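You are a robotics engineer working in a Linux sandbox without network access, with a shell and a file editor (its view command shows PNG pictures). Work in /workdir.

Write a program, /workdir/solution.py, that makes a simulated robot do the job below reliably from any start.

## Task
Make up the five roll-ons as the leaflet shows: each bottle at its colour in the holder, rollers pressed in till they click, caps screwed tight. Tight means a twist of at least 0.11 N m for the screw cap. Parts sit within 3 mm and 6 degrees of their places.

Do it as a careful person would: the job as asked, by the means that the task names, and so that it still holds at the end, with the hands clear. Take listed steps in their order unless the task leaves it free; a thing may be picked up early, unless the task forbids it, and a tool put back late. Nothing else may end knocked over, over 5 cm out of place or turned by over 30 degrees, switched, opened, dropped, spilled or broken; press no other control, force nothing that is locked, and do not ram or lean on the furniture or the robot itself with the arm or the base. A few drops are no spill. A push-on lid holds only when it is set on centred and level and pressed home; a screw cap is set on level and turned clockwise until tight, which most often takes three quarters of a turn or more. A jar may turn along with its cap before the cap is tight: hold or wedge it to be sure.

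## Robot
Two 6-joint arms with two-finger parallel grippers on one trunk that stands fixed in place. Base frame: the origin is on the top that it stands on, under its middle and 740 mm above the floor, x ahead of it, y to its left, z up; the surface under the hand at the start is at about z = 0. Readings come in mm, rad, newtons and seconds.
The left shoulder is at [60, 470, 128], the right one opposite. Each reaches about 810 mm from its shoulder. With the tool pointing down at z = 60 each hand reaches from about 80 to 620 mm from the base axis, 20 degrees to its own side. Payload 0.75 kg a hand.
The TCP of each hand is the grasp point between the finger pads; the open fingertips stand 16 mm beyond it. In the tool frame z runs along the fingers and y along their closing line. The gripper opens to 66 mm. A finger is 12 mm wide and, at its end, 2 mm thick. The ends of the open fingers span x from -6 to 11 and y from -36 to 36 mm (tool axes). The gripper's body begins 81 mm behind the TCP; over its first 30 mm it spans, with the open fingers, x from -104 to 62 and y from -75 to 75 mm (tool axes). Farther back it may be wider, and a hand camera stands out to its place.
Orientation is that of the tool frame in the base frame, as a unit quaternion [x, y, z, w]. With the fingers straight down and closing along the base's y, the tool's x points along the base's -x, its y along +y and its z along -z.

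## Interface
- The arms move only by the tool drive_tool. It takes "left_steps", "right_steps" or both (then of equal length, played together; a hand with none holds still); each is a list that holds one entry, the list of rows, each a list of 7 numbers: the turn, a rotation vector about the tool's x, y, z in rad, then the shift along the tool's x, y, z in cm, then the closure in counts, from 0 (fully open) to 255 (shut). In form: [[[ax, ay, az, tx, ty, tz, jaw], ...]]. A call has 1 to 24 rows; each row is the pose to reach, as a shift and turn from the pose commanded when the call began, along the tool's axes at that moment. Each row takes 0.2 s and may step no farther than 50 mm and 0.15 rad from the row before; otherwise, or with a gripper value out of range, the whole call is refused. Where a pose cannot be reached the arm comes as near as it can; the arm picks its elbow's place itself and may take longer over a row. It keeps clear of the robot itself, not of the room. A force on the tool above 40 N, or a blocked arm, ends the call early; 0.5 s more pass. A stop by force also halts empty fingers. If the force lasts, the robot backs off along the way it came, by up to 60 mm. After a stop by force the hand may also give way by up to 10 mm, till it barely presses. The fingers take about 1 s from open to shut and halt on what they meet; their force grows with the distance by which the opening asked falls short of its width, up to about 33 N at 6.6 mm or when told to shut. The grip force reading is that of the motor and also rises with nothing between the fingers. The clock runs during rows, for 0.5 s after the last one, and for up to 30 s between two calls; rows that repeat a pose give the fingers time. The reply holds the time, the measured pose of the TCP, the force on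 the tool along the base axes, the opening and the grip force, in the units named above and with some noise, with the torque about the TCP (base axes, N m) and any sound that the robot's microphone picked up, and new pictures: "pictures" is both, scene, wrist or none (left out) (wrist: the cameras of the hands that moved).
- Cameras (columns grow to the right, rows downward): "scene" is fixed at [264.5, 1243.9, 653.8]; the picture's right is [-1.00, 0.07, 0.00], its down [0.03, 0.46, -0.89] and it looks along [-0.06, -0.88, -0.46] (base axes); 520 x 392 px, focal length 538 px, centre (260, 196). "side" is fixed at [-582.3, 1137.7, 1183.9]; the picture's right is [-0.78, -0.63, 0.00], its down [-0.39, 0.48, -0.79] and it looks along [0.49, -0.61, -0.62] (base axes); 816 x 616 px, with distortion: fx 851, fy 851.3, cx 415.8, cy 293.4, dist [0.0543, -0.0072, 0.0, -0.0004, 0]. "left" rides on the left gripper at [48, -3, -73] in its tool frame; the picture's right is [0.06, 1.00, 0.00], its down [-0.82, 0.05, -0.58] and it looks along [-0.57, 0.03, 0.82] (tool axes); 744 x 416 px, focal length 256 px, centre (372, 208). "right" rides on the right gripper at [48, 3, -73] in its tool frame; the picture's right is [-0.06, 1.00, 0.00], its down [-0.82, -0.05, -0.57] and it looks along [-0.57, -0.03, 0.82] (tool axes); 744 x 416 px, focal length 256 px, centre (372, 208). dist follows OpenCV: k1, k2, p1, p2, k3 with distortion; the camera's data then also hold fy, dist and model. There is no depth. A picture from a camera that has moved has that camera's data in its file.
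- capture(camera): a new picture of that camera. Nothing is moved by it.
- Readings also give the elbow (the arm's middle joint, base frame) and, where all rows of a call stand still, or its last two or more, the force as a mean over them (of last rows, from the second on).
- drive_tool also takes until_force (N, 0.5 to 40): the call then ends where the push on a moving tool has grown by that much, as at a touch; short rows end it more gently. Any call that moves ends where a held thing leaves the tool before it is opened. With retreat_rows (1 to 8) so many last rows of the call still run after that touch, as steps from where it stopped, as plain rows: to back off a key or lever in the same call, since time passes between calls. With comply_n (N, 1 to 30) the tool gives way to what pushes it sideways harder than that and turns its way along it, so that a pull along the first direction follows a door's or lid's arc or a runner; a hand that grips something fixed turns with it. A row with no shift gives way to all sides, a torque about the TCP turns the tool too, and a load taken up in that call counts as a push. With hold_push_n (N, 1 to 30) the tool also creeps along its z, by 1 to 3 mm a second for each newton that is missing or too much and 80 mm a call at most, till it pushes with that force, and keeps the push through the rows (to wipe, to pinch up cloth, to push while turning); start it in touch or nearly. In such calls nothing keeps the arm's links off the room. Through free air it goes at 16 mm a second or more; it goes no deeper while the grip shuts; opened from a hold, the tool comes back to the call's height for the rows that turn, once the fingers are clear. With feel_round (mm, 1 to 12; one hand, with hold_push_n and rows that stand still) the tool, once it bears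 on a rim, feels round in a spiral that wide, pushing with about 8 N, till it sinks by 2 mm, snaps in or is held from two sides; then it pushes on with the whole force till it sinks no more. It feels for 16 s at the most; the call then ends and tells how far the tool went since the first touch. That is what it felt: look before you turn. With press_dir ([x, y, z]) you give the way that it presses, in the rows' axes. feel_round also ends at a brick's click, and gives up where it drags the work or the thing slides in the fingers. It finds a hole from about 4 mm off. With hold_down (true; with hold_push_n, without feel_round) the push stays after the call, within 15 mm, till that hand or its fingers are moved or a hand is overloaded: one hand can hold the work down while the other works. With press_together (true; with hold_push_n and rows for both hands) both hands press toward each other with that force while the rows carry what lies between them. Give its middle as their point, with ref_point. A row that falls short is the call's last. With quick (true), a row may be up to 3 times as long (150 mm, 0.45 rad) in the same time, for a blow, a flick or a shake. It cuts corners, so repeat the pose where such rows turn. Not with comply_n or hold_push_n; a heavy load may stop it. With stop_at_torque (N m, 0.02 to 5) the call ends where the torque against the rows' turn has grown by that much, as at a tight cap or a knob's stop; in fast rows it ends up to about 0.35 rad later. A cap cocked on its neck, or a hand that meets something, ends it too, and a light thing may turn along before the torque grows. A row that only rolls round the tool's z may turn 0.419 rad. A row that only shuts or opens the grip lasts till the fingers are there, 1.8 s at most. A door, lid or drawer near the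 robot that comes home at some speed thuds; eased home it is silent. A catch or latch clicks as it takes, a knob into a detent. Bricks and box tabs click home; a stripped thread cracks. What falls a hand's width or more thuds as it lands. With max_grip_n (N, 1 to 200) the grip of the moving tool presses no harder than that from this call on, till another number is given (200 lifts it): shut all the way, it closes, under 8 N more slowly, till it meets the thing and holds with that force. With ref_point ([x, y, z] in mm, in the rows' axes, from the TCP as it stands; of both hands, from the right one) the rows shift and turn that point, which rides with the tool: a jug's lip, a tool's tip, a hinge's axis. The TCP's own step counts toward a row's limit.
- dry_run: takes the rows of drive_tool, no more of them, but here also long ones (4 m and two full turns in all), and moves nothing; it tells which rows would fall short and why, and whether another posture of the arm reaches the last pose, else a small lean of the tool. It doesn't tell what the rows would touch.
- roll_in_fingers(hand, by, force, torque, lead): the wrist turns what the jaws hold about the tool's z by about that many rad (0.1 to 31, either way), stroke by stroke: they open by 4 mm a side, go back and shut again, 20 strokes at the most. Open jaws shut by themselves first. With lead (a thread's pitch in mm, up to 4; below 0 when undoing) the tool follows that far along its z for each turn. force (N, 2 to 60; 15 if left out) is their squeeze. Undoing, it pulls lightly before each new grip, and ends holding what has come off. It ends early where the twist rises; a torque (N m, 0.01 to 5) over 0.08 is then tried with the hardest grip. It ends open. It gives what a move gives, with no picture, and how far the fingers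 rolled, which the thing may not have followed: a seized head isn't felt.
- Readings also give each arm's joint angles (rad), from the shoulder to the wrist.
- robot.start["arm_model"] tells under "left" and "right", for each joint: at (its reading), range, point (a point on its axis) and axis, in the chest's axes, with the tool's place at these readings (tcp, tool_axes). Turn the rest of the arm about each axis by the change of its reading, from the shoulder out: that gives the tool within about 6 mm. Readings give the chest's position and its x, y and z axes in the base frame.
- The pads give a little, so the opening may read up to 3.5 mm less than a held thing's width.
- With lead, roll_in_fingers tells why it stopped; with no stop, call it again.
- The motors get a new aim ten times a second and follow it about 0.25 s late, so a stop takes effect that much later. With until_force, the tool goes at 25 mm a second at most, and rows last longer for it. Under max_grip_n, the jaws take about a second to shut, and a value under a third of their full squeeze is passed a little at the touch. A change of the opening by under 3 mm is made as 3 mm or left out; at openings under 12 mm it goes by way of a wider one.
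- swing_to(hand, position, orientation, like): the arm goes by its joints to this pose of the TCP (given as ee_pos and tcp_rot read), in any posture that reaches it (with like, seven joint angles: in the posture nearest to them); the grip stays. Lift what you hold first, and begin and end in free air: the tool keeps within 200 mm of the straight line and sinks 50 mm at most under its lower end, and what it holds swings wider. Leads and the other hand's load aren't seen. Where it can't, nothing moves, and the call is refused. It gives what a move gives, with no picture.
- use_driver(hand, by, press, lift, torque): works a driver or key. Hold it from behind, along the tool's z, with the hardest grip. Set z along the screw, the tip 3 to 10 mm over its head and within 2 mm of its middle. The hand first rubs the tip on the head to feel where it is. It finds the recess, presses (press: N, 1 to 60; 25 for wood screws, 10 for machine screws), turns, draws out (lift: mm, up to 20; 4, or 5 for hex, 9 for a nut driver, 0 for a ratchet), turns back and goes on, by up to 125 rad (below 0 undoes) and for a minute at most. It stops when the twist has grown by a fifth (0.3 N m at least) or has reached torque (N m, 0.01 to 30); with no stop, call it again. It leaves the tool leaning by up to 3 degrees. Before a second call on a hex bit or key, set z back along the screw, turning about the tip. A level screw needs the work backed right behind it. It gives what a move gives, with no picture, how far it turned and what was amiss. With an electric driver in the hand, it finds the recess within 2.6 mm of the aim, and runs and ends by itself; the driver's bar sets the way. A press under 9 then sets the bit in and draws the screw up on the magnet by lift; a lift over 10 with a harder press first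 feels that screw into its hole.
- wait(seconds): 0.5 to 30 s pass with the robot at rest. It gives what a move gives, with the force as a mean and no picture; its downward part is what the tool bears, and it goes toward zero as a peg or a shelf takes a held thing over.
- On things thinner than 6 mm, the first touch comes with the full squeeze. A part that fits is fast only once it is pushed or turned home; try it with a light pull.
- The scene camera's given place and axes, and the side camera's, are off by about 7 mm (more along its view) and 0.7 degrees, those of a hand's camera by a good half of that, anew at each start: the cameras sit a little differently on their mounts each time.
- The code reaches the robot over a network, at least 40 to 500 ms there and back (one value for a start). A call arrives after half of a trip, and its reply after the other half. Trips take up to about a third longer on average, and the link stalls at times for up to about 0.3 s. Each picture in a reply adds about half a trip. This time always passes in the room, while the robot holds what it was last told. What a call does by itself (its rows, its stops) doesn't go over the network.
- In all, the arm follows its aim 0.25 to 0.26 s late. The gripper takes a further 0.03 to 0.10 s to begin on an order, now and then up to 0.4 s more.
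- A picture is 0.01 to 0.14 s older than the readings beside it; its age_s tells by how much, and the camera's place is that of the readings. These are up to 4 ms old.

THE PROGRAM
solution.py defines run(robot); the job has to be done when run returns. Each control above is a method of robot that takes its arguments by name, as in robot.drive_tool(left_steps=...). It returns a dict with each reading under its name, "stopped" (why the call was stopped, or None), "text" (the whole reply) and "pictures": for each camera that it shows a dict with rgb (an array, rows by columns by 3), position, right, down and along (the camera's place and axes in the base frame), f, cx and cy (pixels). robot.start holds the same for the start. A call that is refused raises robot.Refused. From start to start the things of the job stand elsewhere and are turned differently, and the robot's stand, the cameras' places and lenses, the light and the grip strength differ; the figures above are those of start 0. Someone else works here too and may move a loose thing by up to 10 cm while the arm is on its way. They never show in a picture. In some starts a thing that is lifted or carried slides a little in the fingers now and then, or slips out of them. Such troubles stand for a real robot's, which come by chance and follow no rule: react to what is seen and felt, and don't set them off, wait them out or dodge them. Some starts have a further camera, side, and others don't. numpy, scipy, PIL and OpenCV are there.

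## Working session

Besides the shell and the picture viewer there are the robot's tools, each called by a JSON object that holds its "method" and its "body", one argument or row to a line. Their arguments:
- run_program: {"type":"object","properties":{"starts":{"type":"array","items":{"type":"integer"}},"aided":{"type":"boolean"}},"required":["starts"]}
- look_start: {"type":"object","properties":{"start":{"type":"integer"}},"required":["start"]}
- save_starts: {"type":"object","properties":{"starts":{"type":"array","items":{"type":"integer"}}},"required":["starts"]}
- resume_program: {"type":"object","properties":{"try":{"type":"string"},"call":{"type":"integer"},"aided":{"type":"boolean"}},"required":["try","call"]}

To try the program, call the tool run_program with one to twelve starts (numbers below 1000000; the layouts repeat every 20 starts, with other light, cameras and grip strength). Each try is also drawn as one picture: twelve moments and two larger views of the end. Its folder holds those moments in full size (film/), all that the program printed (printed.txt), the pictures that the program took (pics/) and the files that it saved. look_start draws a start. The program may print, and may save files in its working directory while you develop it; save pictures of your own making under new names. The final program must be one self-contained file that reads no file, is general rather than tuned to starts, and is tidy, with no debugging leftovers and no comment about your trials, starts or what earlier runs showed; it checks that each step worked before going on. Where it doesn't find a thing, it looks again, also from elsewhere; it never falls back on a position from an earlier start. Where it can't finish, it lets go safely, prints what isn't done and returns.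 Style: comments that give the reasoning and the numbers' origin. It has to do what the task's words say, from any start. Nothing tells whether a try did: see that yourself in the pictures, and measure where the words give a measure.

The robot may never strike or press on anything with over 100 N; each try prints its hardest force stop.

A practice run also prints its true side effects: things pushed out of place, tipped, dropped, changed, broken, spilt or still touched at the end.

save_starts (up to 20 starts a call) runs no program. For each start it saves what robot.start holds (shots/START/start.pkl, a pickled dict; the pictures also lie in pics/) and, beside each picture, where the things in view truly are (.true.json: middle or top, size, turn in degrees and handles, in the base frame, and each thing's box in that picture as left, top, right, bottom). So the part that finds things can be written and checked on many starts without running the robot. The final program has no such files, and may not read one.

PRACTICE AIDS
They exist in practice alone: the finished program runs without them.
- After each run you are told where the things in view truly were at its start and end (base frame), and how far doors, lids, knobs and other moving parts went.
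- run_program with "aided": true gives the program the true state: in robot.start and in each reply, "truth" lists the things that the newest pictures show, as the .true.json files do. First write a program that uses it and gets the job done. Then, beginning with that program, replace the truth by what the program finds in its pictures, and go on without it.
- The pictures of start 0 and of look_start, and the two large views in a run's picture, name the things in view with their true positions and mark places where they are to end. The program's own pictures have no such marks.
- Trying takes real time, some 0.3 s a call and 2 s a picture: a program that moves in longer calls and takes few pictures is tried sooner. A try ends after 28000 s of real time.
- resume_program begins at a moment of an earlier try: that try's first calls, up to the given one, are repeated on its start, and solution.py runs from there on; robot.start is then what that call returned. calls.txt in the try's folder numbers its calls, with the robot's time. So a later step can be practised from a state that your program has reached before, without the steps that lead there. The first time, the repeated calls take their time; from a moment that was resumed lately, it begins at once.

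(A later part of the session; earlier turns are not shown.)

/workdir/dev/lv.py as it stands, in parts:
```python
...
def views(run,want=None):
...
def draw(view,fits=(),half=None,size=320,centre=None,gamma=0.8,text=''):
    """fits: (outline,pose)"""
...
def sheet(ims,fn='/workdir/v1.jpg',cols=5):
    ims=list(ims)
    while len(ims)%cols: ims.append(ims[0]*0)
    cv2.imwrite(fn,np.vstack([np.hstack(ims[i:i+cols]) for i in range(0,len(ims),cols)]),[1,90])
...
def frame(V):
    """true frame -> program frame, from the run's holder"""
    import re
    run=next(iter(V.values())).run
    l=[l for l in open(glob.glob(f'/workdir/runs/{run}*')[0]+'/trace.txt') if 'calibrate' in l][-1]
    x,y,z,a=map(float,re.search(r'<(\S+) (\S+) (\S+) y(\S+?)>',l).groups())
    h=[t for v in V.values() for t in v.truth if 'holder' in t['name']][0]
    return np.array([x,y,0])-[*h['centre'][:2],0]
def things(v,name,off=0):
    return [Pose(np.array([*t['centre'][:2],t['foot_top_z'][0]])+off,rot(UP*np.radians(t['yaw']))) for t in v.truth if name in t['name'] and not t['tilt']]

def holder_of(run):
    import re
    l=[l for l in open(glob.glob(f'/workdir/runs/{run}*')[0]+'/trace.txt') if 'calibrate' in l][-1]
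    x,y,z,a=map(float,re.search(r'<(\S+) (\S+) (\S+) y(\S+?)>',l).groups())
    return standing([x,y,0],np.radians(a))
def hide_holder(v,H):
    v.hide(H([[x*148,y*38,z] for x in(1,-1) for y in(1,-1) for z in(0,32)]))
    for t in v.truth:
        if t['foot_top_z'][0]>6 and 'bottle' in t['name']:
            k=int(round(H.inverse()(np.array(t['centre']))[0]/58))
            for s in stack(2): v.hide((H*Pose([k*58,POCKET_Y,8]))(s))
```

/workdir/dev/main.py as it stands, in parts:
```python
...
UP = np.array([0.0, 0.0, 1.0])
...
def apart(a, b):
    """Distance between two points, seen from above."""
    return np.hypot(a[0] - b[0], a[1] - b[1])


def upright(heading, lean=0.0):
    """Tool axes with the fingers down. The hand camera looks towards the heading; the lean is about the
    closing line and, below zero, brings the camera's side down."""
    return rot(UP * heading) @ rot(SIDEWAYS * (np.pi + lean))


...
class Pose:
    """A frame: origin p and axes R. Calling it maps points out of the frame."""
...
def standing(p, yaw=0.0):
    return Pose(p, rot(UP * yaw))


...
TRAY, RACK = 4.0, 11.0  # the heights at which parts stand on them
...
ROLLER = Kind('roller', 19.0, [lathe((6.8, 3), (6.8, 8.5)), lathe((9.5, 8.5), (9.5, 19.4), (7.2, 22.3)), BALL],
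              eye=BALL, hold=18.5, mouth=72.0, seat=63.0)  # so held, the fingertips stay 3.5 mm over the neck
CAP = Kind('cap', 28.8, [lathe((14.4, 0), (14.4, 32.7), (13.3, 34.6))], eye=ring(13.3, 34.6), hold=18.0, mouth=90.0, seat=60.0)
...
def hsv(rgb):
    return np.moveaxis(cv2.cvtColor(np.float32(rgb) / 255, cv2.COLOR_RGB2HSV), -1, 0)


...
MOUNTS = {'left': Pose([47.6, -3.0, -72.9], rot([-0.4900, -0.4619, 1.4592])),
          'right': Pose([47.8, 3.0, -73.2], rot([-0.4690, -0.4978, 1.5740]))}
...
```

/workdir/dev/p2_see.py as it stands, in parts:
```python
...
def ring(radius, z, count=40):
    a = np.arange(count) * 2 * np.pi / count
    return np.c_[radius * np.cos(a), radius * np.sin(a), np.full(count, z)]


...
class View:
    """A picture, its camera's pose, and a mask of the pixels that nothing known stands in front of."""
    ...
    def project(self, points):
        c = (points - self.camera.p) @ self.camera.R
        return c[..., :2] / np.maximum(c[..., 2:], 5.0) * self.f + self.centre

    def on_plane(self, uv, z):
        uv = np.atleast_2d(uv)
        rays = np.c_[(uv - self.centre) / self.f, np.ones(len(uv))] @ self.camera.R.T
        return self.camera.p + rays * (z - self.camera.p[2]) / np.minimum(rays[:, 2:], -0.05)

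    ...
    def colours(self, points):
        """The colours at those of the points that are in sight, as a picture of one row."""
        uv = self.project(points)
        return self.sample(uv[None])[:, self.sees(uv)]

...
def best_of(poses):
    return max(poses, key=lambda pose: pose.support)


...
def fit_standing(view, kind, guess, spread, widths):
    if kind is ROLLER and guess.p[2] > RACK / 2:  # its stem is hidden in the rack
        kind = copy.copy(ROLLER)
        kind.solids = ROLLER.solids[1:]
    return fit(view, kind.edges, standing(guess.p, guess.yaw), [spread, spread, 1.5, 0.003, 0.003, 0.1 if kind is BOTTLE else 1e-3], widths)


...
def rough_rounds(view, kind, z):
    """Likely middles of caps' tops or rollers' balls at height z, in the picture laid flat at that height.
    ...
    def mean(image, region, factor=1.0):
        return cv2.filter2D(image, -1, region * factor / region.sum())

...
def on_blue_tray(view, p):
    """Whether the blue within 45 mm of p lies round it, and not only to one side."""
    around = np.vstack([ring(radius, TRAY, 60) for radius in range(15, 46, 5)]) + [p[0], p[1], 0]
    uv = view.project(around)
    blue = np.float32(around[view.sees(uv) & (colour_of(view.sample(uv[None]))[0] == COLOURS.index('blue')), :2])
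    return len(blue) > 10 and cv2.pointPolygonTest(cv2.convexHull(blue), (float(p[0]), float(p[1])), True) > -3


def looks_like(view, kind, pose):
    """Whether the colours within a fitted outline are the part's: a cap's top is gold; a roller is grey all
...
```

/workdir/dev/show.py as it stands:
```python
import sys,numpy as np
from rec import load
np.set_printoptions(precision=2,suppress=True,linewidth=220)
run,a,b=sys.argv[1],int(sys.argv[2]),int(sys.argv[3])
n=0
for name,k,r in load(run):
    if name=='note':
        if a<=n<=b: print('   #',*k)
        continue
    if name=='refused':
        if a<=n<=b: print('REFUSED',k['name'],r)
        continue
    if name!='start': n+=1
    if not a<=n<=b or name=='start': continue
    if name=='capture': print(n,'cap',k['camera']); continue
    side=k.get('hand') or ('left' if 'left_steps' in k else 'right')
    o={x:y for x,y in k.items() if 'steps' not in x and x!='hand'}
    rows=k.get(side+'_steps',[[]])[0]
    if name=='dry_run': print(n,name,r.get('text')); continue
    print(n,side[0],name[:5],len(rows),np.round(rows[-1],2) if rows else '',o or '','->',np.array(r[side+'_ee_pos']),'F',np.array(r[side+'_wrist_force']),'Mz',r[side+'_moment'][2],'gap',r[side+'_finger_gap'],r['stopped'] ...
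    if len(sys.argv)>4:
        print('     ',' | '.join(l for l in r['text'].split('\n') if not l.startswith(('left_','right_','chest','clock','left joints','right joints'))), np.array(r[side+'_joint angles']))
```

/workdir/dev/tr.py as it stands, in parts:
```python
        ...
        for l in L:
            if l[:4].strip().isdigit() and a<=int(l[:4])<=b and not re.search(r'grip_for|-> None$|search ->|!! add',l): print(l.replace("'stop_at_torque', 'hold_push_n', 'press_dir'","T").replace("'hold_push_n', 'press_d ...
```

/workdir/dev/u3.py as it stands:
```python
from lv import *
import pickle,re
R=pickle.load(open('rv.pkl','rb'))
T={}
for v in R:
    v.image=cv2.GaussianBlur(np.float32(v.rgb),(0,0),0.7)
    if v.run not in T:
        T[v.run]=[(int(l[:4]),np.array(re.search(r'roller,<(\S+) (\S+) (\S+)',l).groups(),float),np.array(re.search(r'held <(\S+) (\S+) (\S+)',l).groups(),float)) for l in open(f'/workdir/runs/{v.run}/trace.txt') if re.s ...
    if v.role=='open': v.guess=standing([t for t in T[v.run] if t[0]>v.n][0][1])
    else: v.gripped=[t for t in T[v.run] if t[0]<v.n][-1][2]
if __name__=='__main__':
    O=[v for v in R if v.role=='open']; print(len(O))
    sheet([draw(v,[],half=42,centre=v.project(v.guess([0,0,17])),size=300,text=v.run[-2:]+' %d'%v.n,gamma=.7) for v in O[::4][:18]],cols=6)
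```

```bash
cd /workdir/dev && cat t8.py; cat > w2.py <<'E'
from lv import *
ims=[]
for run,n,p in(('026_start22',312,(194.5,-3.8)),('026_start28',433,None),('026_start28',493,None)):
    v=views(run,[n])[n]
    R=rough_rounds(v,ROLLER,26); print(run,n,[r.round() for r in R])
    for q in R:
        part=fit_standing(v,ROLLER,standing(v.on_plane(v.project(q),22)[0]-UP*22),2,(4,3,2))
        print('   ',part.p,'%.2f'%part.support,looks_like(v,ROLLER,part))
        if part.support>0.35: ims.append(draw(v,[(ROLLER.edges,part)],size=300,text='%.2f'%part.support))
    if p:
        part=fit_standing(v,ROLLER,standing([*p,0]),2,(4,3,2)); ims.append(draw(v,[(ROLLER.edges,part)],size=300,text='exp %.2f'%part.support))
        top=v.colours(part(np.vstack([ring(r,24,16) for r in(1.5,3,4.5)]))); sh=v.colours(part(ring(8.6,20.5))); h,s,l=hsv(top); print(np.median(s),np.median(hsv(sh)[1]),l.std()/l.mean(),np.median(l)/np.median(hsv(sh)[2]))
sheet(ims)
E
python w2.py
```

```text
from lv import *
import sys,pickle
kind={'r':ROLLER,'c':CAP,'b':BOTTLE}[sys.argv[1]]; rows=[]; miss=[]; ims=[]
def median_colour(c): return np.median(c,axis=1,keepdims=True) if c.size else np.zeros((1,1,3))
def feats(v,p):
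    if kind is ROLLER:
        ball=v.colours(p(np.vstack([ring(r,24,16) for r in(1.5,3,4.5)]))); sh=v.colours(p(ring(8.6,20.5,40)))
        if not ball.size or not sh.size: return [0]*6
        vb,vs=ball.max(-1),sh.max(-1); table=np.percentile(v.image[::8,::8].max(-1)[v.free[::8,::8]>0],75)
        return [np.median(vb)/np.median(vs),vb.std()/vb.mean(),hsv(median_colour(ball))[1].item(),hsv(median_colour(sh))[1].item(),np.median(vs)/table,np.subtract(*np.percentile(vs,[75,25]))/np.median(vs)]
    top=v.colours(p(np.vstack([ring(r,kind.height,16) for r in(3,7,11)]))); h,s,val=hsv(median_colour(top))
    return [h.item()/100,s.item(),val.item(),np.subtract(*np.percentile(top.max(-1),[75,25]))/np.median(top.max(-1)),0,0]
for run in sys.argv[2:]:
    V=views(run); off=frame(V); H=holder_of(run)
    for n,v in V.items():
        if v.kind or n<25: continue
        hide_holder(v,H); T=things(v,kind.name,off); S=spot(v,kind)
        def dist(a,b): return np.linalg.norm(v.project(a([0,0,22]))-v.project(b([0,0,22])))*np.linalg.norm(b.p-v.camera.p)/256
        for p in S:
            t=min(T,key=lambda t:dist(p,t)) if T else None; ok=t is not None and dist(p,t)<15
            rows.append([ok,t.p[2] if ok else -1,p.p[2],p.support,apart(p.p,v.camera.p)/v.camera.p[2],*feats(v,p)])
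            if not ok and p.support>.45: ims.append(draw(v,[(kind.edges,p)],size=150,text='%s %d\ns%.2f'%(run[-3:],n,p.support)))
            if ok and t.p[2]<20 and abs(t.p[2]-p.p[2])>2.5: print('foot',run,n,t.p,p.p)
        for t in T:
            if t.p[2]<20 and v.sees(v.project(t(ring(kind.width/2+5,20,8)))).all() and apart(t.p,v.camera.p)<(v.camera.p[2]-25) and not any(dist(p,t)<15 for p in S): miss.append((run,n,t.p))
rows=np.array(rows,float); np.set_printoptions(precision=2)
print('missed',miss)
for name,sel in(('true',(rows[:,0]==1)&(rows[:,1]<20)&(rows[:,4]<1)),('false',rows[:,0]==0)):
    print(name,sel.sum()); 
    if sel.any(): print(np.percentile(rows[sel,3:],[0,3,10,50,90,97,100],axis=0))
pickle.dump(rows,open('rows.pkl','wb'))
if ims: sheet(ims[:72],cols=12)
026_start22 312 [array([194.,  -5.,  26.])]
    [194.   -3.5  -0.1] 0.42 True
0.1641739 0.21462455 0.27466384 0.9060448
026_start28 433 [array([255., -35.,  26.])]
    [255.7 -32.3  -0. ] 0.63 True
026_start28 493 [array([298.,  14.,  26.]), array([217.,  16.,  26.])]
    [299.1  15.9   0.5] 0.93 True
    [215.3  17.9   0. ] 0.41 True
```

View /workdir/v1.jpg

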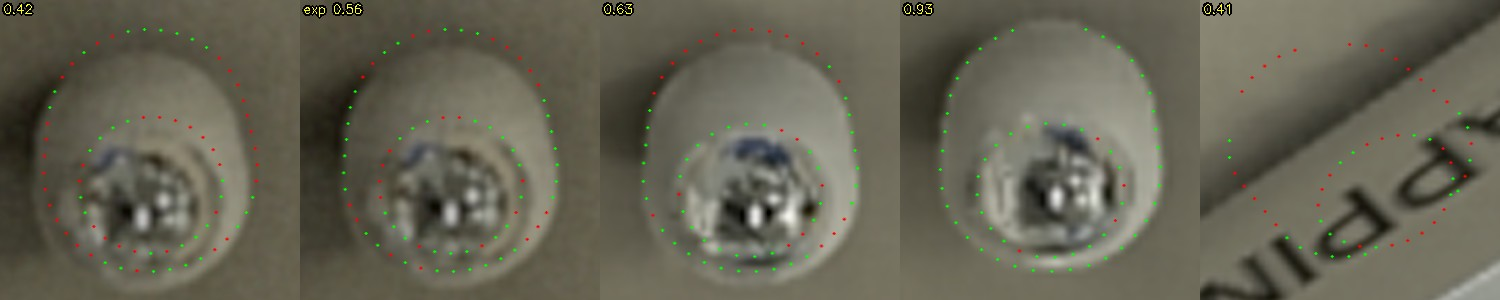

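```bash
cd /workdir/dev && cat u1.py; python u1.py 026_start23 2>&1 | head -60; grep -h "add(\|gap" ../runs/026_start23/trace.txt | head -5
```

```text
"""true slide of held parts"""
from lv import *
import sys,pickle
H=[]
for run in sorted(glob.glob(f'/workdir/runs/{sys.argv[1]}*')):
    run=run.split('/')[-1]; V=views(run); prev=None; line=[]
    for n,v in V.items():
        if not v.kind:
            if line and (np.ptp([l[1] for l in line])>3.5 or np.ptp([l[2] for l in line])>2.5 or abs(line[0][1]-kind.hold-10)>5): print(run,kind.name,' '.join('%d:%.0f/%.0f'%l for l in line))
            line=[]; continue
        kind=v.kind; P=v.tool*v.held
        T=[t for t in v.truth if kind.name in t['name'] and 'holder' not in t['name']]
        T=[t for t in T if apart(t['centre'],P.p)<20 and abs(t['foot_top_z'][0]-P.p[2])<30]
        if T:
            t=min(T,key=lambda t:abs(t['foot_top_z'][0]-P.p[2])); line.append((n,v.tool.p[2]-t['foot_top_z'][0],v.tool.p[2]-P.p[2]))
026_start23 bottle 41:67/69 43:69/70 50:68/70 52:68/69 54:68/70 61:67/69 67:68/69
026_start23 bottle 147:27/47 149:50/47 156:45/47 163:46/47 170:45/47 172:46/47
026_start23 bottle 194:66/68 196:67/67 198:66/68 201:63/65 204:66/68 207:67/68
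026_start23 roller 466:27/27 469:28/28 476:27/30 479:27/29 486:28/30
026_start23 roller 513:27/30 515:28/31 522:27/28 527:28/27
026_start23 roller 551:29/29 554:29/29 561:29/32 568:29/32 574:29/32
026_start23 cap 619:28/29 621:30/29 623:29/29 668:30/25
  22 add(bottle,0)
  38   close_on(L,bottle,<370.8 306.2 5.2 y94 s0.77 n139>) -> gap 30.8 held <-0.5 0.0 49.1 y180>
  69  lower(L,<304.1 101.6 7.7 y-75>,0.26,0.00) -> foot [0.5 0.3 0.7] <303.0 101.0 78.0 y-165> F[ 0.1 -1.1  1.7] gap30.8  
  70  let_go(L) -> <303.3 101.0 76.5 y-165> F[-1.2  0.5  0.3] gap46.0  
  73 add(bottle,1)
```

```bash
cd /workdir/dev && python show.py 026_start23 36 43 | cut -c1-260; python show.py 026_start23 189 196 | cut -c1-260; grep -v "^ *$" ../runs/026_start23/calls.txt | sed -n '38,42p' | cut -c1-200; ls ../runs/026_start23 | head -20
```

```text
36 l drive 1 [ 0.   -0.01  0.    0.09 -0.33  0.24 77.  ]  -> [358.1 321.   53.1] F [-1.8  1.6 -0.5] Mz -0.05 gap 46.0  
37 cap left
   # view 37 left 46.0 (array([370.04, 306.18,  53.83]), array([[ 0.09, -1.  ,  0.  ],
       [-1.  , -0.09, -0.  ],
       [ 0.  , -0.  , -1.  ]])) (array([ 44.67,  -4.23, -74.98]), array([[ 0.06, -0.82, -0.58],
       [ 1.  ,  0.05,  0.03],
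       [-0.  , -0.58,  0.82]])) None None
38 l drive 2 [  0.   0.   0.   0.   0.   0. 255.]  -> [358.4 320.6  53.6] F [-2.5  2.1  0. ] Mz -0.03 gap 30.8  
39 l drive 5 [  0.01   0.    -0.02  -0.94   0.36 -12.57 255.  ]  -> [358.4 320.6 170.2] F [ 0.   0.  -3.1] Mz 0.05 gap 30.8  
40 l drive 12 [  0.01  -0.03   1.39  19.76   7.34  -0.96 255.  ]  -> [302.6 120.3 175.9] F [-2.5  5.2 -2.5] Mz 0.05 gap 30.8  
41 cap left
   # view 41 left 30.8 (array([304.24, 102.05, 176.48]), array([[-0.97, -0.26,  0.01],
       [-0.26,  0.97,  0.  ],
       [-0.01,  0.  , -1.  ]])) (array([ 44.67,  -4.23, -74.98]), array([[ 0.06, -0.82, -0.58],
       [ 1.  ,  0.05,  0.03],
       [-0.  , -0.58,  0.82]])) bottle (array([-1.61,  0.66, 69.41]), array([[-1.  , -0.  ,  0.  ],
       [-0.  ,  1.  , -0.01],
       [-0.  , -0.01, -1.  ]]))
42 l drive 4 [  0.     0.01  -0.     0.07  -0.21   5.55 255.  ]  -> [302.  118.5 126. ] F [ 1.1 -0.4  1.2] Mz -0.04 gap 30.8  
43 cap left
   # view 43 left 30.8 (array([303.96, 100.04, 126.68]), array([[-0.97, -0.26,  0.01],
       [-0.26,  0.97, -0.01],
       [-0.01, -0.01, -1.  ]])) (array([ 44.67,  -4.23, -74.98]), array([[ 0.06, -0.82, -0.58],
       [ 1.  ,  0.05,  0.03],
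       [-0.  , -0.58,  0.82]])) bottle (array([-1.62,  0.67, 69.68]), array([[-1.  , -0.  , -0.  ],
       [ 0.  ,  1.  , -0.01],
       [ 0.  , -0.01, -1.  ]]))
189 l drive 1 [-0.   -0.01  0.01 -0.1   0.03  0.24 77.  ]  -> [366.9 258.6  51.5] F [-0.9  0.8  1.1] Mz 0.04 gap 46.0  
190 cap left
   # view 190 left 46.0 (array([376.41, 242.26,  51.94]), array([[ 0.1, -1. , -0. ],
       [-1. , -0.1, -0. ],
       [ 0. ,  0. , -1. ]])) (array([ 44.67,  -4.23, -74.98]), array([[ 0.06, -0.82, -0.58],
       [ 1.  ,  0.05,  0.03],
       [-0.  , -0.58,  0.82]])) None (array([ 1.58, -0.18, 47.21]), array([[-1.  ,  0.  , -0.02],
       [ 0.  ,  1.  ,  0.01],
       [ 0.02,  0.01, -1.  ]]))
191 l drive 2 [  0.   0.   0.   0.   0.   0. 255.]  -> [367.  259.   51.3] F [ 0.3 -1.2  4. ] Mz 0.05 gap 30.8  
192 l drive 5 [  0.02   0.01  -0.02  -0.91   0.11 -13.06 255.  ]  -> [367.4 260.2 170.1] F [ 0.4  0.4 -2.3] Mz 0.03 gap 30.8  
193 l drive 9 [  0.04  -0.01   0.09  20.45  16.23  -1.04 255.  ]  -> [226.7  46.5 173.8] F [-1.8  5.9 -3.2] Mz -0.07 gap 30.8  
194 cap left
   # view 194 left 30.8 (array([224.03,  28.65, 173.96]), array([[-0.  , -1.  ,  0.01],
       [-1.  ,  0.  ,  0.01],
       [-0.01, -0.01, -1.  ]])) (array([ 44.67,  -4.23, -74.98]), array([[ 0.06, -0.82, -0.58],
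       [ 1.  ,  0.05,  0.03],
       [-0.  , -0.58,  0.82]])) bottle (array([ 0.76, -0.12, 67.86]), array([[-1.  , -0.  , -0.02],
       [-0.  ,  1.  ,  0.01],
       [ 0.02,  0.01, -1.  ]]))
195 l drive 2 [ -0.02  -0.01  -0.01   4.87  -3.29  -0.5  255.  ]  -> [257.1  -4.7 176.1] F [-3.4  9.1 -3.1] Mz 0.07 gap 30.8  
196 cap left
   # view 196 left 30.8 (array([254.82, -21.52, 175.57]), array([[ 0.01, -1.  , -0.  ],
       [-1.  , -0.01,  0.02],
       [-0.02,  0.  , -1.  ]])) (array([ 44.67,  -4.23, -74.98]), array([[ 0.06, -0.82, -0.58],
       [ 1.  ,  0.05,  0.03],
       [-0.  , -0.58,  0.82]])) bottle (array([ 0.83, -0.15, 66.94]), array([[-1.  , -0.  , -0.01],
       [-0.  ,  1.  ,  0.  ],
       [ 0.01,  0.  , -1.  ]]))
38 61.4 s drive_tool
39 63.0 s drive_tool
40 66.0 s drive_tool
41 66.2 s capture
42 67.8 s drive_tool
calls.txt
film
film.png
log.pkl
pics
printed.txt
solution.py
trace.txt
```

```bash
cd /workdir/dev && cat > w3.py <<'E'
from lv import *
for lean in(0.4,0.3,0.5):
  v=View(dict(rgb=np.zeros((416,744,3)),f=256,cx=372,cy=208),Pose([0,0,190],upright(-np.pi/2,lean))*MOUNTS['left'])
  print(lean,v.camera.p,v.on_plane(np.array([[372,3],[372,100],[372,190],[372,300],[5,100]]),0))
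E
python w3.py
cat > w4.py <<'E'
# multi-start effect on roller / cap supports
from lv import *
import sys
kind={'r':ROLLER,'c':CAP}[sys.argv[1]]; rows=[]
for run in sys.argv[2:]:
    V=views(run); off=frame(V); H=holder_of(run)
    for n,v in V.items():
        if v.kind or n<25: continue
        hide_holder(v,H); T=things(v,kind.name,off); mark=34. if kind is CAP else 22.
        for p in rough_rounds(v,kind,mark+TRAY):
            foot=0.0 if not on_blue_tray(v,p) else RACK if kind is ROLLER else TRAY
            g=standing(v.on_plane(v.project(p),foot+mark)[0]-UP*mark)
            a=fit_standing(v,kind,g,2,(4,3,2))
            fits=[a]+[fit_standing(v,kind,standing(g.p+d),2,(3,2,2)) for d in ring(1.5,0,6)]
            b=best_of(fits)
            t=min(T,key=lambda t:apart(t.p,b.p)) if T else None; ok=t is not None and apart(t.p,b.p)<12 and t.p[2]<20
            if looks_like(v,kind,b): rows.append([ok,foot,a.support,b.support,apart(a.p,b.p),apart(b.p,v.camera.p)/(v.camera.p[2]-mark),v.camera.p[2],b.p[0]])
rows=np.array(rows,float); np.set_printoptions(precision=2)
for name,sel in(('table',(rows[:,0]==1)&(rows[:,1]==0)&(rows[:,5]<.9)),('tray',(rows[:,0]==1)&(rows[:,1]>0)&(rows[:,5]<.9)),('false',(rows[:,0]==0)&(rows[:,5]<.9))):
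    print(name,sel.sum())
    if sel.any(): print(np.percentile(rows[sel,2:],[0,3,10,50,90,97,100],axis=0))
E
time python w4.py r 026_start21 026_start22 026_start23 026_start24 026_start25 026_start28
```

```text
0.4 [ -3.   15.5 275.7] [[  -3.8  152.5    0. ]
 [   1.    67.1    0. ]
 [   6.1  -24.4    0. ]
 [  13.5 -156.8    0. ]
 [-358.1   45.6    0. ]]
0.3 [ -3.   23.9 273.7] [[  -3.7  127.3    0. ]
 [   0.9   47.3    0. ]
 [   6.2  -44.1    0. ]
 [  14.6 -187.9    0. ]
 [-353.5   26.4    0. ]]
0.5 [ -3.    6.8 276.8] [[  -3.8  180.8    0. ]
 [   1.1   88.     0. ]
 [   6.1   -5.3    0. ]
 [  12.7 -129.8    0. ]
 [-365.3   65.5    0. ]]
table 51
[[  0.35   0.38   0.     0.27  90.76 194.76]
 [  0.38   0.45   0.     0.33  96.84 220.97]
 [  0.42   0.52   0.     0.37  97.64 221.62]
 [  0.69   0.83   0.34   0.5  135.31 269.7 ]
 [  0.92   0.93   1.84   0.69 147.01 327.99]
 [  0.93   0.95   2.25   0.76 274.96 341.9 ]
 [  0.96   0.96   3.5    0.9  281.49 342.17]]
tray 177
[[  0.26   0.35   0.     0.01  90.58 211.95]
 [  0.38   0.48   0.     0.02 107.19 213.53]
 [  0.55   0.75   0.     0.09 112.5  217.62]
 [  0.88   0.91   0.03   0.39 156.25 277.69]
 [  0.97   0.98   0.67   0.71 279.39 333.76]
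 [  1.     1.     1.9    0.75 281.01 341.03]
 [  1.     1.     3.46   0.88 282.24 344.48]]
false 71
[[  0.25   0.37   0.     0.11  97.91 199.71]
 [  0.31   0.39   0.     0.2  127.33 209.32]
 [  0.33   0.42   0.     0.23 185.77 236.08]
 [  0.48   0.55   1.07   0.51 274.49 307.32]
 [  0.6    0.66   2.15   0.83 282.62 459.25]
 [  0.71   0.78   3.     0.87 283.81 482.04]
 [  0.77   0.82   3.78   0.88 286.31 527.84]]
real	1m54.616s
user	1m52.798s
sys	0m2.631s
```

```bash
cd /workdir/dev && cat > w4.py <<'E'
# multi-start effect on roller / cap supports
from lv import *
import sys
from multiprocessing import Pool
kind={'r':ROLLER,'c':CAP}[sys.argv[1]]
def one(run):
    cv2.setNumThreads(1)
    out=[]
    V=views(run); off=frame(V); H=holder_of(run)
    for n,v in V.items():
        if v.kind or n<25: continue
        hide_holder(v,H); T=things(v,kind.name,off); mark=34. if kind is CAP else 22.
        for p in rough_rounds(v,kind,mark+TRAY):
            foot=0.0 if not on_blue_tray(v,p) else RACK if kind is ROLLER else TRAY
            g=standing(v.on_plane(v.project(p),foot+mark)[0]-UP*mark)
            a=fit_standing(v,kind,g,2,(4,3,2))
            b=best_of([a]+[fit_standing(v,kind,standing(g.p+d),2,(3,2,2)) for d in ring(1.5,0,6)])
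            t=min(T,key=lambda t:apart(t.p,b.p)) if T else None; ok=t is not None and apart(t.p,b.p)<12 and t.p[2]<20
            ob=apart(b.p,v.camera.p)/(v.camera.p[2]-mark)
            if looks_like(v,kind,b) and ob<.9 and (b.support<.58 if ok else b.support>.6):
                out.append((ok,b.support,draw(v,[(kind.edges,b)],size=150,text='%s %d\ns%.2f o%.2f\nx%.0f f%d'%(run[-2:],n,b.support,ob,b.p[0],foot))))
    return out
R=sorted(sum(Pool(6).map(one,sys.argv[2:]),[]),key=lambda r:r[:2])
print([int(r[0]) for r in R]); sheet([r[2] for r in R],cols=10)
E
nproc; time OMP_NUM_THREADS=1 python w4.py r 026_start21 026_start22 026_start23 026_start24 026_start25 026_start28
```

```text
2
Still running in the background as job /tmp/bash_jobs.1000/2551d88af76f (pid 5220).
```

View /workdir/v1.jpg

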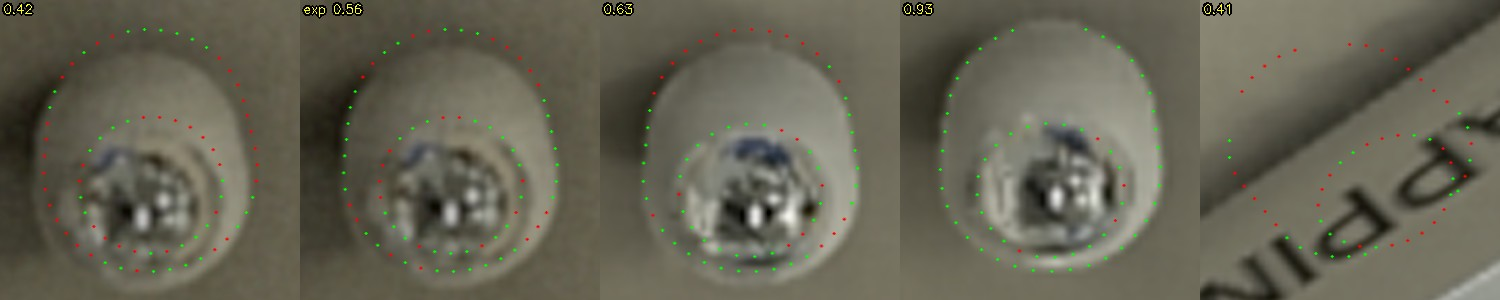

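```bash
kill -- -$(cat /tmp/bash_jobs.1000/2551d88af76f/pid); sleep 1; free -m; cd /workdir/dev && sed -i 's/Pool(6).map(one,sys.argv\[2:\])/list(map(one,sys.argv[2:]))/' w4.py && time python w4.py r 026_start21 026_start22 026_start23 026_start24 026_start25 026_start28
```

```text
               total        used        free      shared  buff/cache   available
Mem:            3984         304        3755          13          96        3680
Swap:              0           0           0
[0, 0, 0, 0, 0, 0, 0, 0, 0, 0, 0, 0, 0, 0, 0, 0, 0, 0, 1, 1, 1, 1, 1, 1, 1, 1, 1, 1, 1, 1, 1, 1, 1, 1, 1, 1, 1, 1, 1]
real	1m50.490s
user	1m48.620s
sys	0m1.822s
```

View /workdir/v1.jpg

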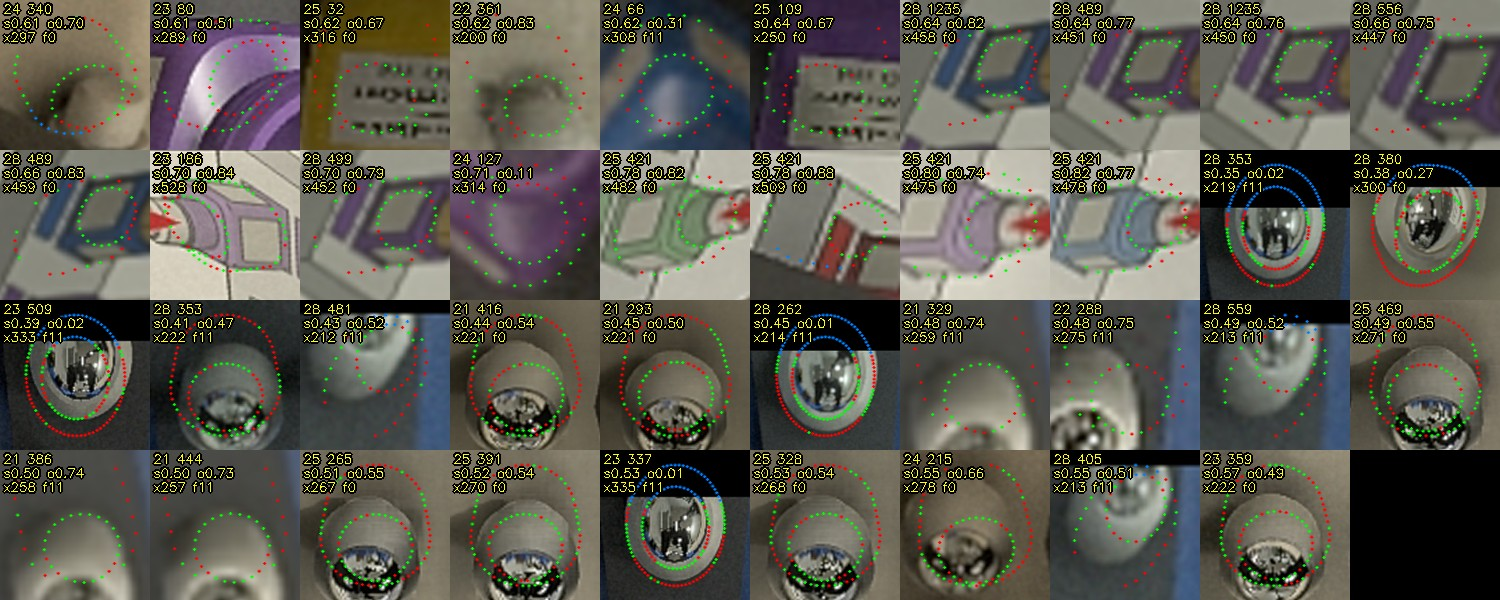

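```bash
cd /workdir/runs && for h in 0.00 64.50 67.35; do echo "== $h"; grep -h "lower(.*,$h) ->" 026*/trace.txt | sed 's/.*foot \[\([^]]*\)\].*/\1/' | awk '{printf "(%s %s %s) ",$1,$2,$3}'; echo; done; echo; grep -c "until_force" 026*/trace.txt; grep -h "until_force" 026*/trace.txt | cut -c1-110 | head -40
```

```text
== 0.00
(-0.5 1.2 1.7) (0.1 1.3 1.1) (-0.7 1.3 2.) (0.1 0. 0.1) (0.1 -0.3 0.6) (-0.9 0.2 1.1) (-0.8 -0.3 2.6) (-0.6 0.4 -1.4) (-0.6 0.2 -1.) (-0.9 0.6 -1.) (0.5 0.3 0.7) (0.4 -0.6 1.5) (0.5 -0.1 -1.1) (0.3 0.2 -1.3) (0.1 -0.3 -0.) (-0.1 1.4 -1.) (-0.7 0.4 2.2) (0.7 1.2 0.4) (-0.4 0. -1.1) (0.6 0.4 3.1) (0.4 1.2 2.5) (-0.1 0.5 0.5) (-0.7 1.6 -0.5) (-0.5 0.1 -0.5) (-0.5 0.1 -0.1) (0.5 1. 1.8) (-1.2 -0.8 3.4) (-0.5 0.4 -1.3) (1.3 0.2 -2.) (0.6 -0.2 0.2) 
== 64.50
(-0.4 0.5 66.5) (-0.2 0.1 64.6) (-0.6 -0.6 62.7) (0.1 0.7 64.9) (-0.8 0.2 64.3) (-0.4 -0.9 66.9) (1.2 -0.2 62.8) (1.6 -0.2 67.5) (0.1 0.6 62.6) (-0.3 0.1 61.7) (-0.5 -0.4 64.6) (-0.8 0.1 67.4) (-0.4 1.2 66.2) (-0.7 3.2 65.6) (-0.2 1.5 67.3) (-0.9 0.4 66.9) (-0.3 0. 62.6) (0.5 0.2 64.7) (-0.4 0.4 63.1) (0.4 1.1 65.2) (0.8 0.8 65.9) (-0.2 -0.3 65.6) (-0.3 -0.9 65.7) (0.2 -1.2 66.3) (0.5 0.3 64.5) (-0.6 -2.1 64.9) (-0.1 -1.1 66.) (-0.5 0.3 64.5) 
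== 67.35
(0.3 0.7 66.1) (-0.7 3.1 70.1) (-0.8 1.6 69.8) (-0.1 0. 66.1) (-0.2 2.1 70.5) (0.9 0.5 66.1) (0.8 0.9 69.2) (-0.2 0.3 66.4) (-0.7 0.2 69.3) (0.3 0.2 67.) (-0.2 0.5 66.5) (0.5 0.6 66.6) (0.3 2.5 70.2) (0.6 1.6 70.9) (0.1 -1.2 68.5) (0.6 -0.4 71.1) (0.1 -1.2 70.7) (1.4 -0.1 65.8) (-0.5 0.1 67.3) (-0.6 -0.2 67.3) 

026_start21/trace.txt:7
026_start22/trace.txt:2
026_start23/trace.txt:2
026_start24/trace.txt:1
026_start25/trace.txt:3
026_start28/trace.txt:6
 121      ~ ['until_force'] <250.4 135.6 77.9 y104> F[-0.8  2.6 -2. ] gap30.8 stopped in row 5 (left hand): th
 188      ~ ['until_force'] <139.0 103.9 80.3 y13> F[-0.1  0.4  0.5] gap30.8 stopped in row 5 (left hand): the
 189      ~ ['until_force'] <139.3 103.4 80.2 y14> F[-0.3  0.2  0.6] gap30.8 stopped in row 5 (left hand): the
 191      ~ ['until_force'] <139.5 102.8 80.0 y14> F[ 1.  -0.7  2.7] gap30.8 stopped in row 4 (left hand): the
 193      ~ ['until_force'] <140.1 101.0 79.8 y14> F[ 0.2 -1.8  2. ] gap30.8 stopped in row 5 (left hand): the
 202      ~ ['until_force'] <268.7 29.5 48.8 y-90> F[-2.2  6.2 -0.9] gap30.8 stopped in row 6 (left hand): the
 677      ~ ['until_force'] <223.6 0.6 25.9 y-90> F[0.6 2.7 1.2] gap27.4 stopped in row 7 (right hand): the fo
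 164      ~ ['until_force'] <272.9 166.2 76.7 y4> F[-1.2  1.6 -0.6] gap30.9 stopped in row 5 (left hand): the 
 165      ~ ['until_force'] <272.6 166.8 76.6 y4> F[-1.1  0.5 -1.4] gap30.9 stopped in row 4 (left hand): the 
 208      ~ ['until_force'] <224.6 210.0 66.4 y-90> F[ 0.  -0.7  3.4] gap30.8 stopped in row 7 (left hand): th
 600      ~ ['until_force'] <224.1 -0.7 26.3 y-90> F[0.6 2.  0.8] gap28.0 stopped in row 8 (right hand): the f
 262      ~ ['until_force'] <330.2 -15.0 26.3 y-90> F[-0.8 -1.3  1. ] gap17.5 stopped in row 6 (right hand): t
  66      ~ ['until_force'] <309.3 188.2 78.9 y140> F[-1.2  1.3 -0.1] gap31.0 stopped in row 5 (left hand): th
 190      ~ ['until_force'] <269.0 -1.6 48.1 y-90> F[-1.1  2.7 -0.4] gap31.0 stopped in row 7 (left hand): the
 639      ~ ['until_force'] <284.4 -1.1 26.1 y-90> F[-0.2 -1.2  0.8] gap27.9 stopped in row 6 (right hand): th
  42      ~ ['until_force'] <299.8 -3.0 47.5 y-90> F[-1.9  3.8 -0.8] gap30.8 stopped in row 5 (left hand): the
 174      ~ ['until_force'] <236.5 118.3 72.0 y-41> F[ 0.2 -1.2 -3.4] gap30.8 stopped in row 6 (left hand): th
 270      ~ ['until_force'] <313.1 27.3 27.4 y-90> F[-2.  -3.6 -0.1] gap17.5 stopped in row 5 (right hand): th
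 586      ~ ['until_force'] <283.9 11.9 30.6 y-90> F[-3.5 -6.2 -0.2] gap17.3 stopped in row 5 (right hand): th
 615      ~ ['until_force'] <279.5 155.0 105.9 y139> F[ 0.1 -0.9  3.9] gap17.5 stopped in row 4 (left hand): t
1056      ~ ['until_force'] <299.6 31.2 27.1 y-90> F[0.4 0.1 0. ] gap27.8 stopped in row 6 (right hand): the f
```

```bash
cd /workdir/runs && for r in 21 23 25 28; do grep -A4 -h "lower(.*,67.35) ->" 026_start$r/trace.txt | grep "lower\|~" | sed "s/'stop_at_torque', 'hold_push_n', 'press_dir'/T/" | awk '/lower/{c=0; sub(/.*67.35\) -> /,""); printf "\n%s | ",substr($0,1,75); next} c<1{c++; sub(/.*\[T\]/,""); printf "%s",substr($0,1,50)}'; grep -B3 -h "lower(.*,67.35) ->" 026_start$r/trace.txt | grep "see_held" | sed 's/.*held</held</' | tr '\n' ' '; echo; done
```

```text
foot [ 0.3  0.7 66.1] <363.5 161.2 101.2 y104> F[ 1.  -1.3  7.2] gap27.4   |  <362.8 161.9 100.3 y-25> F[ 1.2 -0.2  9.6] gap27.
foot [-0.7  3.1 70.1] <307.0 147.8 106.6 y104> F[ 1.3 -1.2  7.6] gap27.2   |  <307.6 147.6 101.2 y-32> F[0.1 0.3 7.7] gap27.0  
foot [-0.8  1.6 69.8] <251.4 134.2 103.3 y104> F[-0.4 -1.4  5.3] gap27.4   |  <249.8 135.4 98.3 y-39> F[-1.4  0.   6.9] gap27.4
foot [-0.1  0.  66.1] <192.7 121.6 101.4 y104> F[2.1 1.1 6.5] gap27.4   |  <192.6 121.6 99.9 y-46> F[1.2 0.8 7.3] gap27.4   
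foot [-0.2  2.1 70.5] <139.1 108.4 106.2 y59> F[0.3 0.3 6.2] gap27.2   |  <138.8 107.0 101.0 y-34> F[-1.6  5.2  6.1] gap27.held<0.5 0.1 27.3 y180 s0.98 n91> held<-1.6 -0.0 27.9 y-180 s0.97 n91> held<0.4 0.0 25.3 y180 s0.97 n89> held<-0.2 0.1 27.2 y180 s0.94 n89> held<1.1 0.1 27.6 y180 s0.94 n95> 

foot [ 0.9  0.5 66.1] <304.2 101.7 103.3 y-165> F[1.4 0.  7.1] gap28.0   |  <302.9 100.8 102.1 y38> F[ 1.3 -0.4 10.3] gap28.0
foot [ 0.8  0.9 69.2] <320.0 46.7 108.6 y-165> F[-0.2  0.2  1.3] gap28.0   |  <317.9 45.4 103.9 y38> F[-2.7  2.2  4.5] gap28.0 
foot [-0.2  0.3 66.4] <335.4 -9.2 102.4 y-165> F[1.  1.  0.4] gap28.0   |  <335.8 -9.8 101.0 y81> F[0.8 0.4 3.9] gap28.0   q
foot [-0.7  0.2 69.3] <348.1 -66.7 105.5 y-165> F[0.2 0.7 2. ] gap28.0   |  <349.1 -66.3 100.6 y81> F[2.1 2.2 9.6] gap28.0   
foot [ 0.3  0.2 67. ] <363.8 -123.7 102.3 y-165> F[ 0.8 -0.4  1.4] gap28.0  |  <364.2 -123.0 100.5 y74> F[-1.8 -1.1  3.8] gap28.held<-0.1 0.1 28.9 y-180 s0.96 n93> held<0.5 0.1 31.0 y-180 s0.93 n88> held<-0.6 -0.1 27.9 y-180 s0.91 n85> held<-1.1 -0.2 27.9 y-180 s0.92 n86> held<-0.6 -0.2 27.4 y-180 s0.96 n89> 

foot [-0.2  0.5 66.5] <311.2 186.3 101.5 y140> F[0.5 0.3 6.1] gap27.9   |  <308.9 186.4 100.3 y-18> F[-1.8  2.5  6.7] gap27.
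foot [ 0.5  0.6 66.6] <272.4 142.9 101.9 y140> F[0.4 0.  1.4] gap27.2   |  <272.1 142.2 100.0 y-17> F[-0.3 -0.8  6.7] gap27.
foot [ 0.3  2.5 70.2] <236.5 95.8 107.8 y140> F[1.3 0.  9.6] gap27.7   |  <234.3 97.3 103.1 y-18> F[-1.1  4.9  5.4] gap27.7
foot [ 0.6  1.6 70.9] <198.7 52.8 109.3 y140> F[ 0.7 -0.6  2.8] gap27.9   |  <198.2 52.8 104.3 y-17> F[0.1 0.8 6.6] gap27.9   
foot [ 0.1 -1.2 68.5] <161.7 9.9 104.4 y20> F[1.  1.6 2.2] gap27.2   |  <161.9 9.1 102.1 y-44> F[2.7 4.7 5.5] gap27.2   qheld<0.9 0.0 27.1 y180 s0.94 n90> held<-0.3 -0.0 27.0 y180 s0.95 n87> held<0.0 0.1 29.7 y-180 s0.96 n90> held<-1.9 0.0 30.3 y-180 s0.96 n93> held<3.8 -0.1 27.6 y180 s0.98 n90> 

foot [ 0.6 -0.4 71.1] <126.0 -14.3 106.4 y19> F[0.6 0.7 2.6] gap27.8   |  <123.2 -17.8 101.9 y-53> F[2.1 1.8 5.9] gap27.8  
foot [ 0.1 -1.2 70.7] <160.6 29.7 103.1 y49> F[ 0.4 -0.7  1.5] gap27.8   |  <159.9 29.8 98.1 y-23> F[-2.3  8.3  5.8] gap27.8 
foot [ 1.4 -0.1 65.8] <197.8 74.8 103.3 y138> F[0.  2.  5.6] gap27.8   |  <197.8 74.1 102.0 y-18> F[-0.3  1.4  4.5] gap27.8
foot [-0.5  0.1 67.3] <235.4 116.8 103.2 y139> F[ 0.9 -0.7  1.5] gap27.8   |  <234.9 117.0 100.9 y-18> F[-0.5  1.2  5.9] gap27.
foot [-0.6 -0.2 67.3] <274.1 159.8 105.0 y139> F[ 0.3 -0.1  1. ] gap27.8   |  <274.1 160.0 103.0 y-19> F[-0.1 -0.5  4.6] gap27.held<6.1 -0.2 26.4 y-180 s0.97 n109> held<2.5 0.1 24.9 y180 s0.90 n81> held<-1.1 0.1 29.4 y180 s0.95 n83> held<-0.2 0.0 27.9 y-180 s0.93 n80> held<-0.3 0.1 29.8 y-180 s0.95 n83> 
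```

```bash
cd /workdir/dev && cat u5.py; cat rec.py
```

```text
import os; os.environ['OMP_NUM_THREADS']='1'; os.environ['OPENBLAS_NUM_THREADS']='1'
from u3 import *
import sys
def model(x,stem):
    rs0,rs1,za,zb,rm,zm,rr,zr,rb,zo,top=x
    zc=top-rb; a0=np.arcsin(np.clip((zo-zc)/rb,-.9,.9))
    ball=np.vstack([ring(rb*np.cos(a),zc+rb*np.sin(a)) for a in np.linspace(a0,1.5,6)])
    S=[np.vstack([ring(9.5,za),ring(9.5,zb),ring(rm,zm),ring(rr,zr)]),ball]+([np.vstack([ring(rs0,rs1),ring(rs0,za)])] if stem else [])
    return lambda view,pose:[(*silhouette(view,pose,S),any_edge,0.),(*silhouette(view,pose,[ball]),any_edge,0.)]
X=[6.8,3.5,10.6,20.3,8.5,21.5,7.2,23.3,6.3,22.5,27]
B={}
for run in T:
    for l in open(f'/workdir/runs/{run}/trace.txt'):
        m=re.search(r'see_base\(roller,(\d).*-> <(\S+) (\S+) (\S+)',l)
        if m: B[run,int(l[:4])]=(int(m[1]),np.array(m.groups()[1:],float))
def evaluate(name,o_open,o_held,sig,zs=1.5,verbose=False):
    E=[]; margins=[]; ims=[]
    for v in R:
        if v.role=='open':
            p=fit(v,o_open(v.guess.p[2]<6),standing([*v.guess.p[:2],11 if v.guess.p[2]>6 else 0]),[3,3,zs,.003,.003,.001],(5,3,2)); g=p.p-v.guess.p; continue
        own=v.placed(v.mount); Rg=v.tool.R.T@standing([0,0,0],heading_of(v.tool.R)).R
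        lean=np.arcsin(np.clip(-v.held.R[0,2],-1,1)); 
        # gripped pose: as logged, corrected by the change of the open fit (lateral part ignored in y)
        if v.n==min(w.n for w in R if w.run==v.run and w.role=='held' and (w.gripped==v.gripped).all()):
            o=[w for w in R if w.run==v.run and w.role=='open' and w.n<v.n][-1]
            G=Pose(v.gripped+o.tool.R.T@g*[1,0,1],o.tool.R.T@standing([0,0,0],heading_of(o.tool.R)).R)
        down=-G.R[:,2]
        f0=fit(own,o_held,G,sig,(4,3,2))
        others=[fit(own,o_held,Pose(G.p+down*s,G.R),sig,(4,3,2)) for s in np.arange(2.5,13,2.5)]
        others=[f for f in others if (f.p-f0.p)@down>2.5]
        margins.append((f0.support,max([f.support for f in others]+[0])))
        if (v.run,v.n) in B:
            k,b=B[v.run,v.n]; P=v.tool*f0
            tr=[t for t in v.truth if 'roller' in t['name'] and apart(t['centre'],P.p)<10 and t['centre'][2]>88]; tb=[t for t in v.truth if t['name'].startswith(COLOURS[k])]
            if tr and tb and P.p[2]<120:
                d=np.array(tr[0]['centre'])-[0,0,13.2]-(np.array(tb[0]['centre'])-[0,0,36]); e=P.p-b-d
                Rh=rot(UP*heading_of(v.tool.R)); E.append(Rh.T@e)
    E=np.array(E); m=np.array(margins); np.set_printoptions(precision=2)
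    print(name,len(E),'mean',E.mean(0),'std',E.std(0),'max',abs(E).max(0),'| support',np.percentile(m[:,0],[0,10,50]),'false-true',np.percentile(m[:,1]-m[:,0],[50,90,97,100]),flush=True)
if __name__=='__main__':
    s=[1.0,0.5,1.5,0.01,0.02,0.005]; s2=[.5,.3,.7,.005,.007,.005]
    J=[('old',lambda st:ROLLER.edges,ROLLER.edges,s),('new',lambda st:model(X,st),model(X,True),s),('new tight',lambda st:model(X,st),model(X,True),s2),('new tight z.7',lambda st:model(X,st),model(X,True),s2,.7)]
    for j in J[int(sys.argv[1])::2]: evaluate(*j)
"""dev: records every call and reply"""
import pickle,cv2,numpy as np,copy,time
def pack(r):
    r=dict(r)
    if 'pictures' in r:
        r['pictures']={c:{**p,'rgb':cv2.imencode('.png',p['rgb'])[1]} for c,p in r['pictures'].items()}
    return r
def unpack(p):
    p=dict(p)
    if p['rgb'].ndim<3: p['rgb']=cv2.imdecode(p['rgb'],1)
    return p
class Rec:
    def __init__(s,robot):
        s._r=robot; s.start=robot.start; s.Refused=robot.Refused; s.f=open('log.pkl','wb'); s.n=0; s.truth=None
        pickle.dump(('start',{},pack(robot.start)),s.f)
    def note(s,*a): pickle.dump(('note',a,None),s.f); s.f.flush()
    def __getattr__(s,name):
        fn=getattr(s._r,name)
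        def call(**k):
            try: r=fn(**k)
            except s.Refused as e:
                pickle.dump(('refused',dict(k,name=name),str(e)),s.f); s.f.flush(); raise
            s.n+=1
            if name=='capture': s.truth=r.get('truth')
            pickle.dump((name,k,pack(r)),s.f); s.f.flush()
            return r
        return call
def load(run):
    import glob
    if not run.endswith('.pkl'): run=glob.glob(f'/workdir/runs/{run}*')[0]+'/log.pkl'
    L=[]
    with open(run,'rb') as f:
        while True:
            try: L.append(pickle.load(f))
            except (EOFError,pickle.UnpicklingError): return L
```

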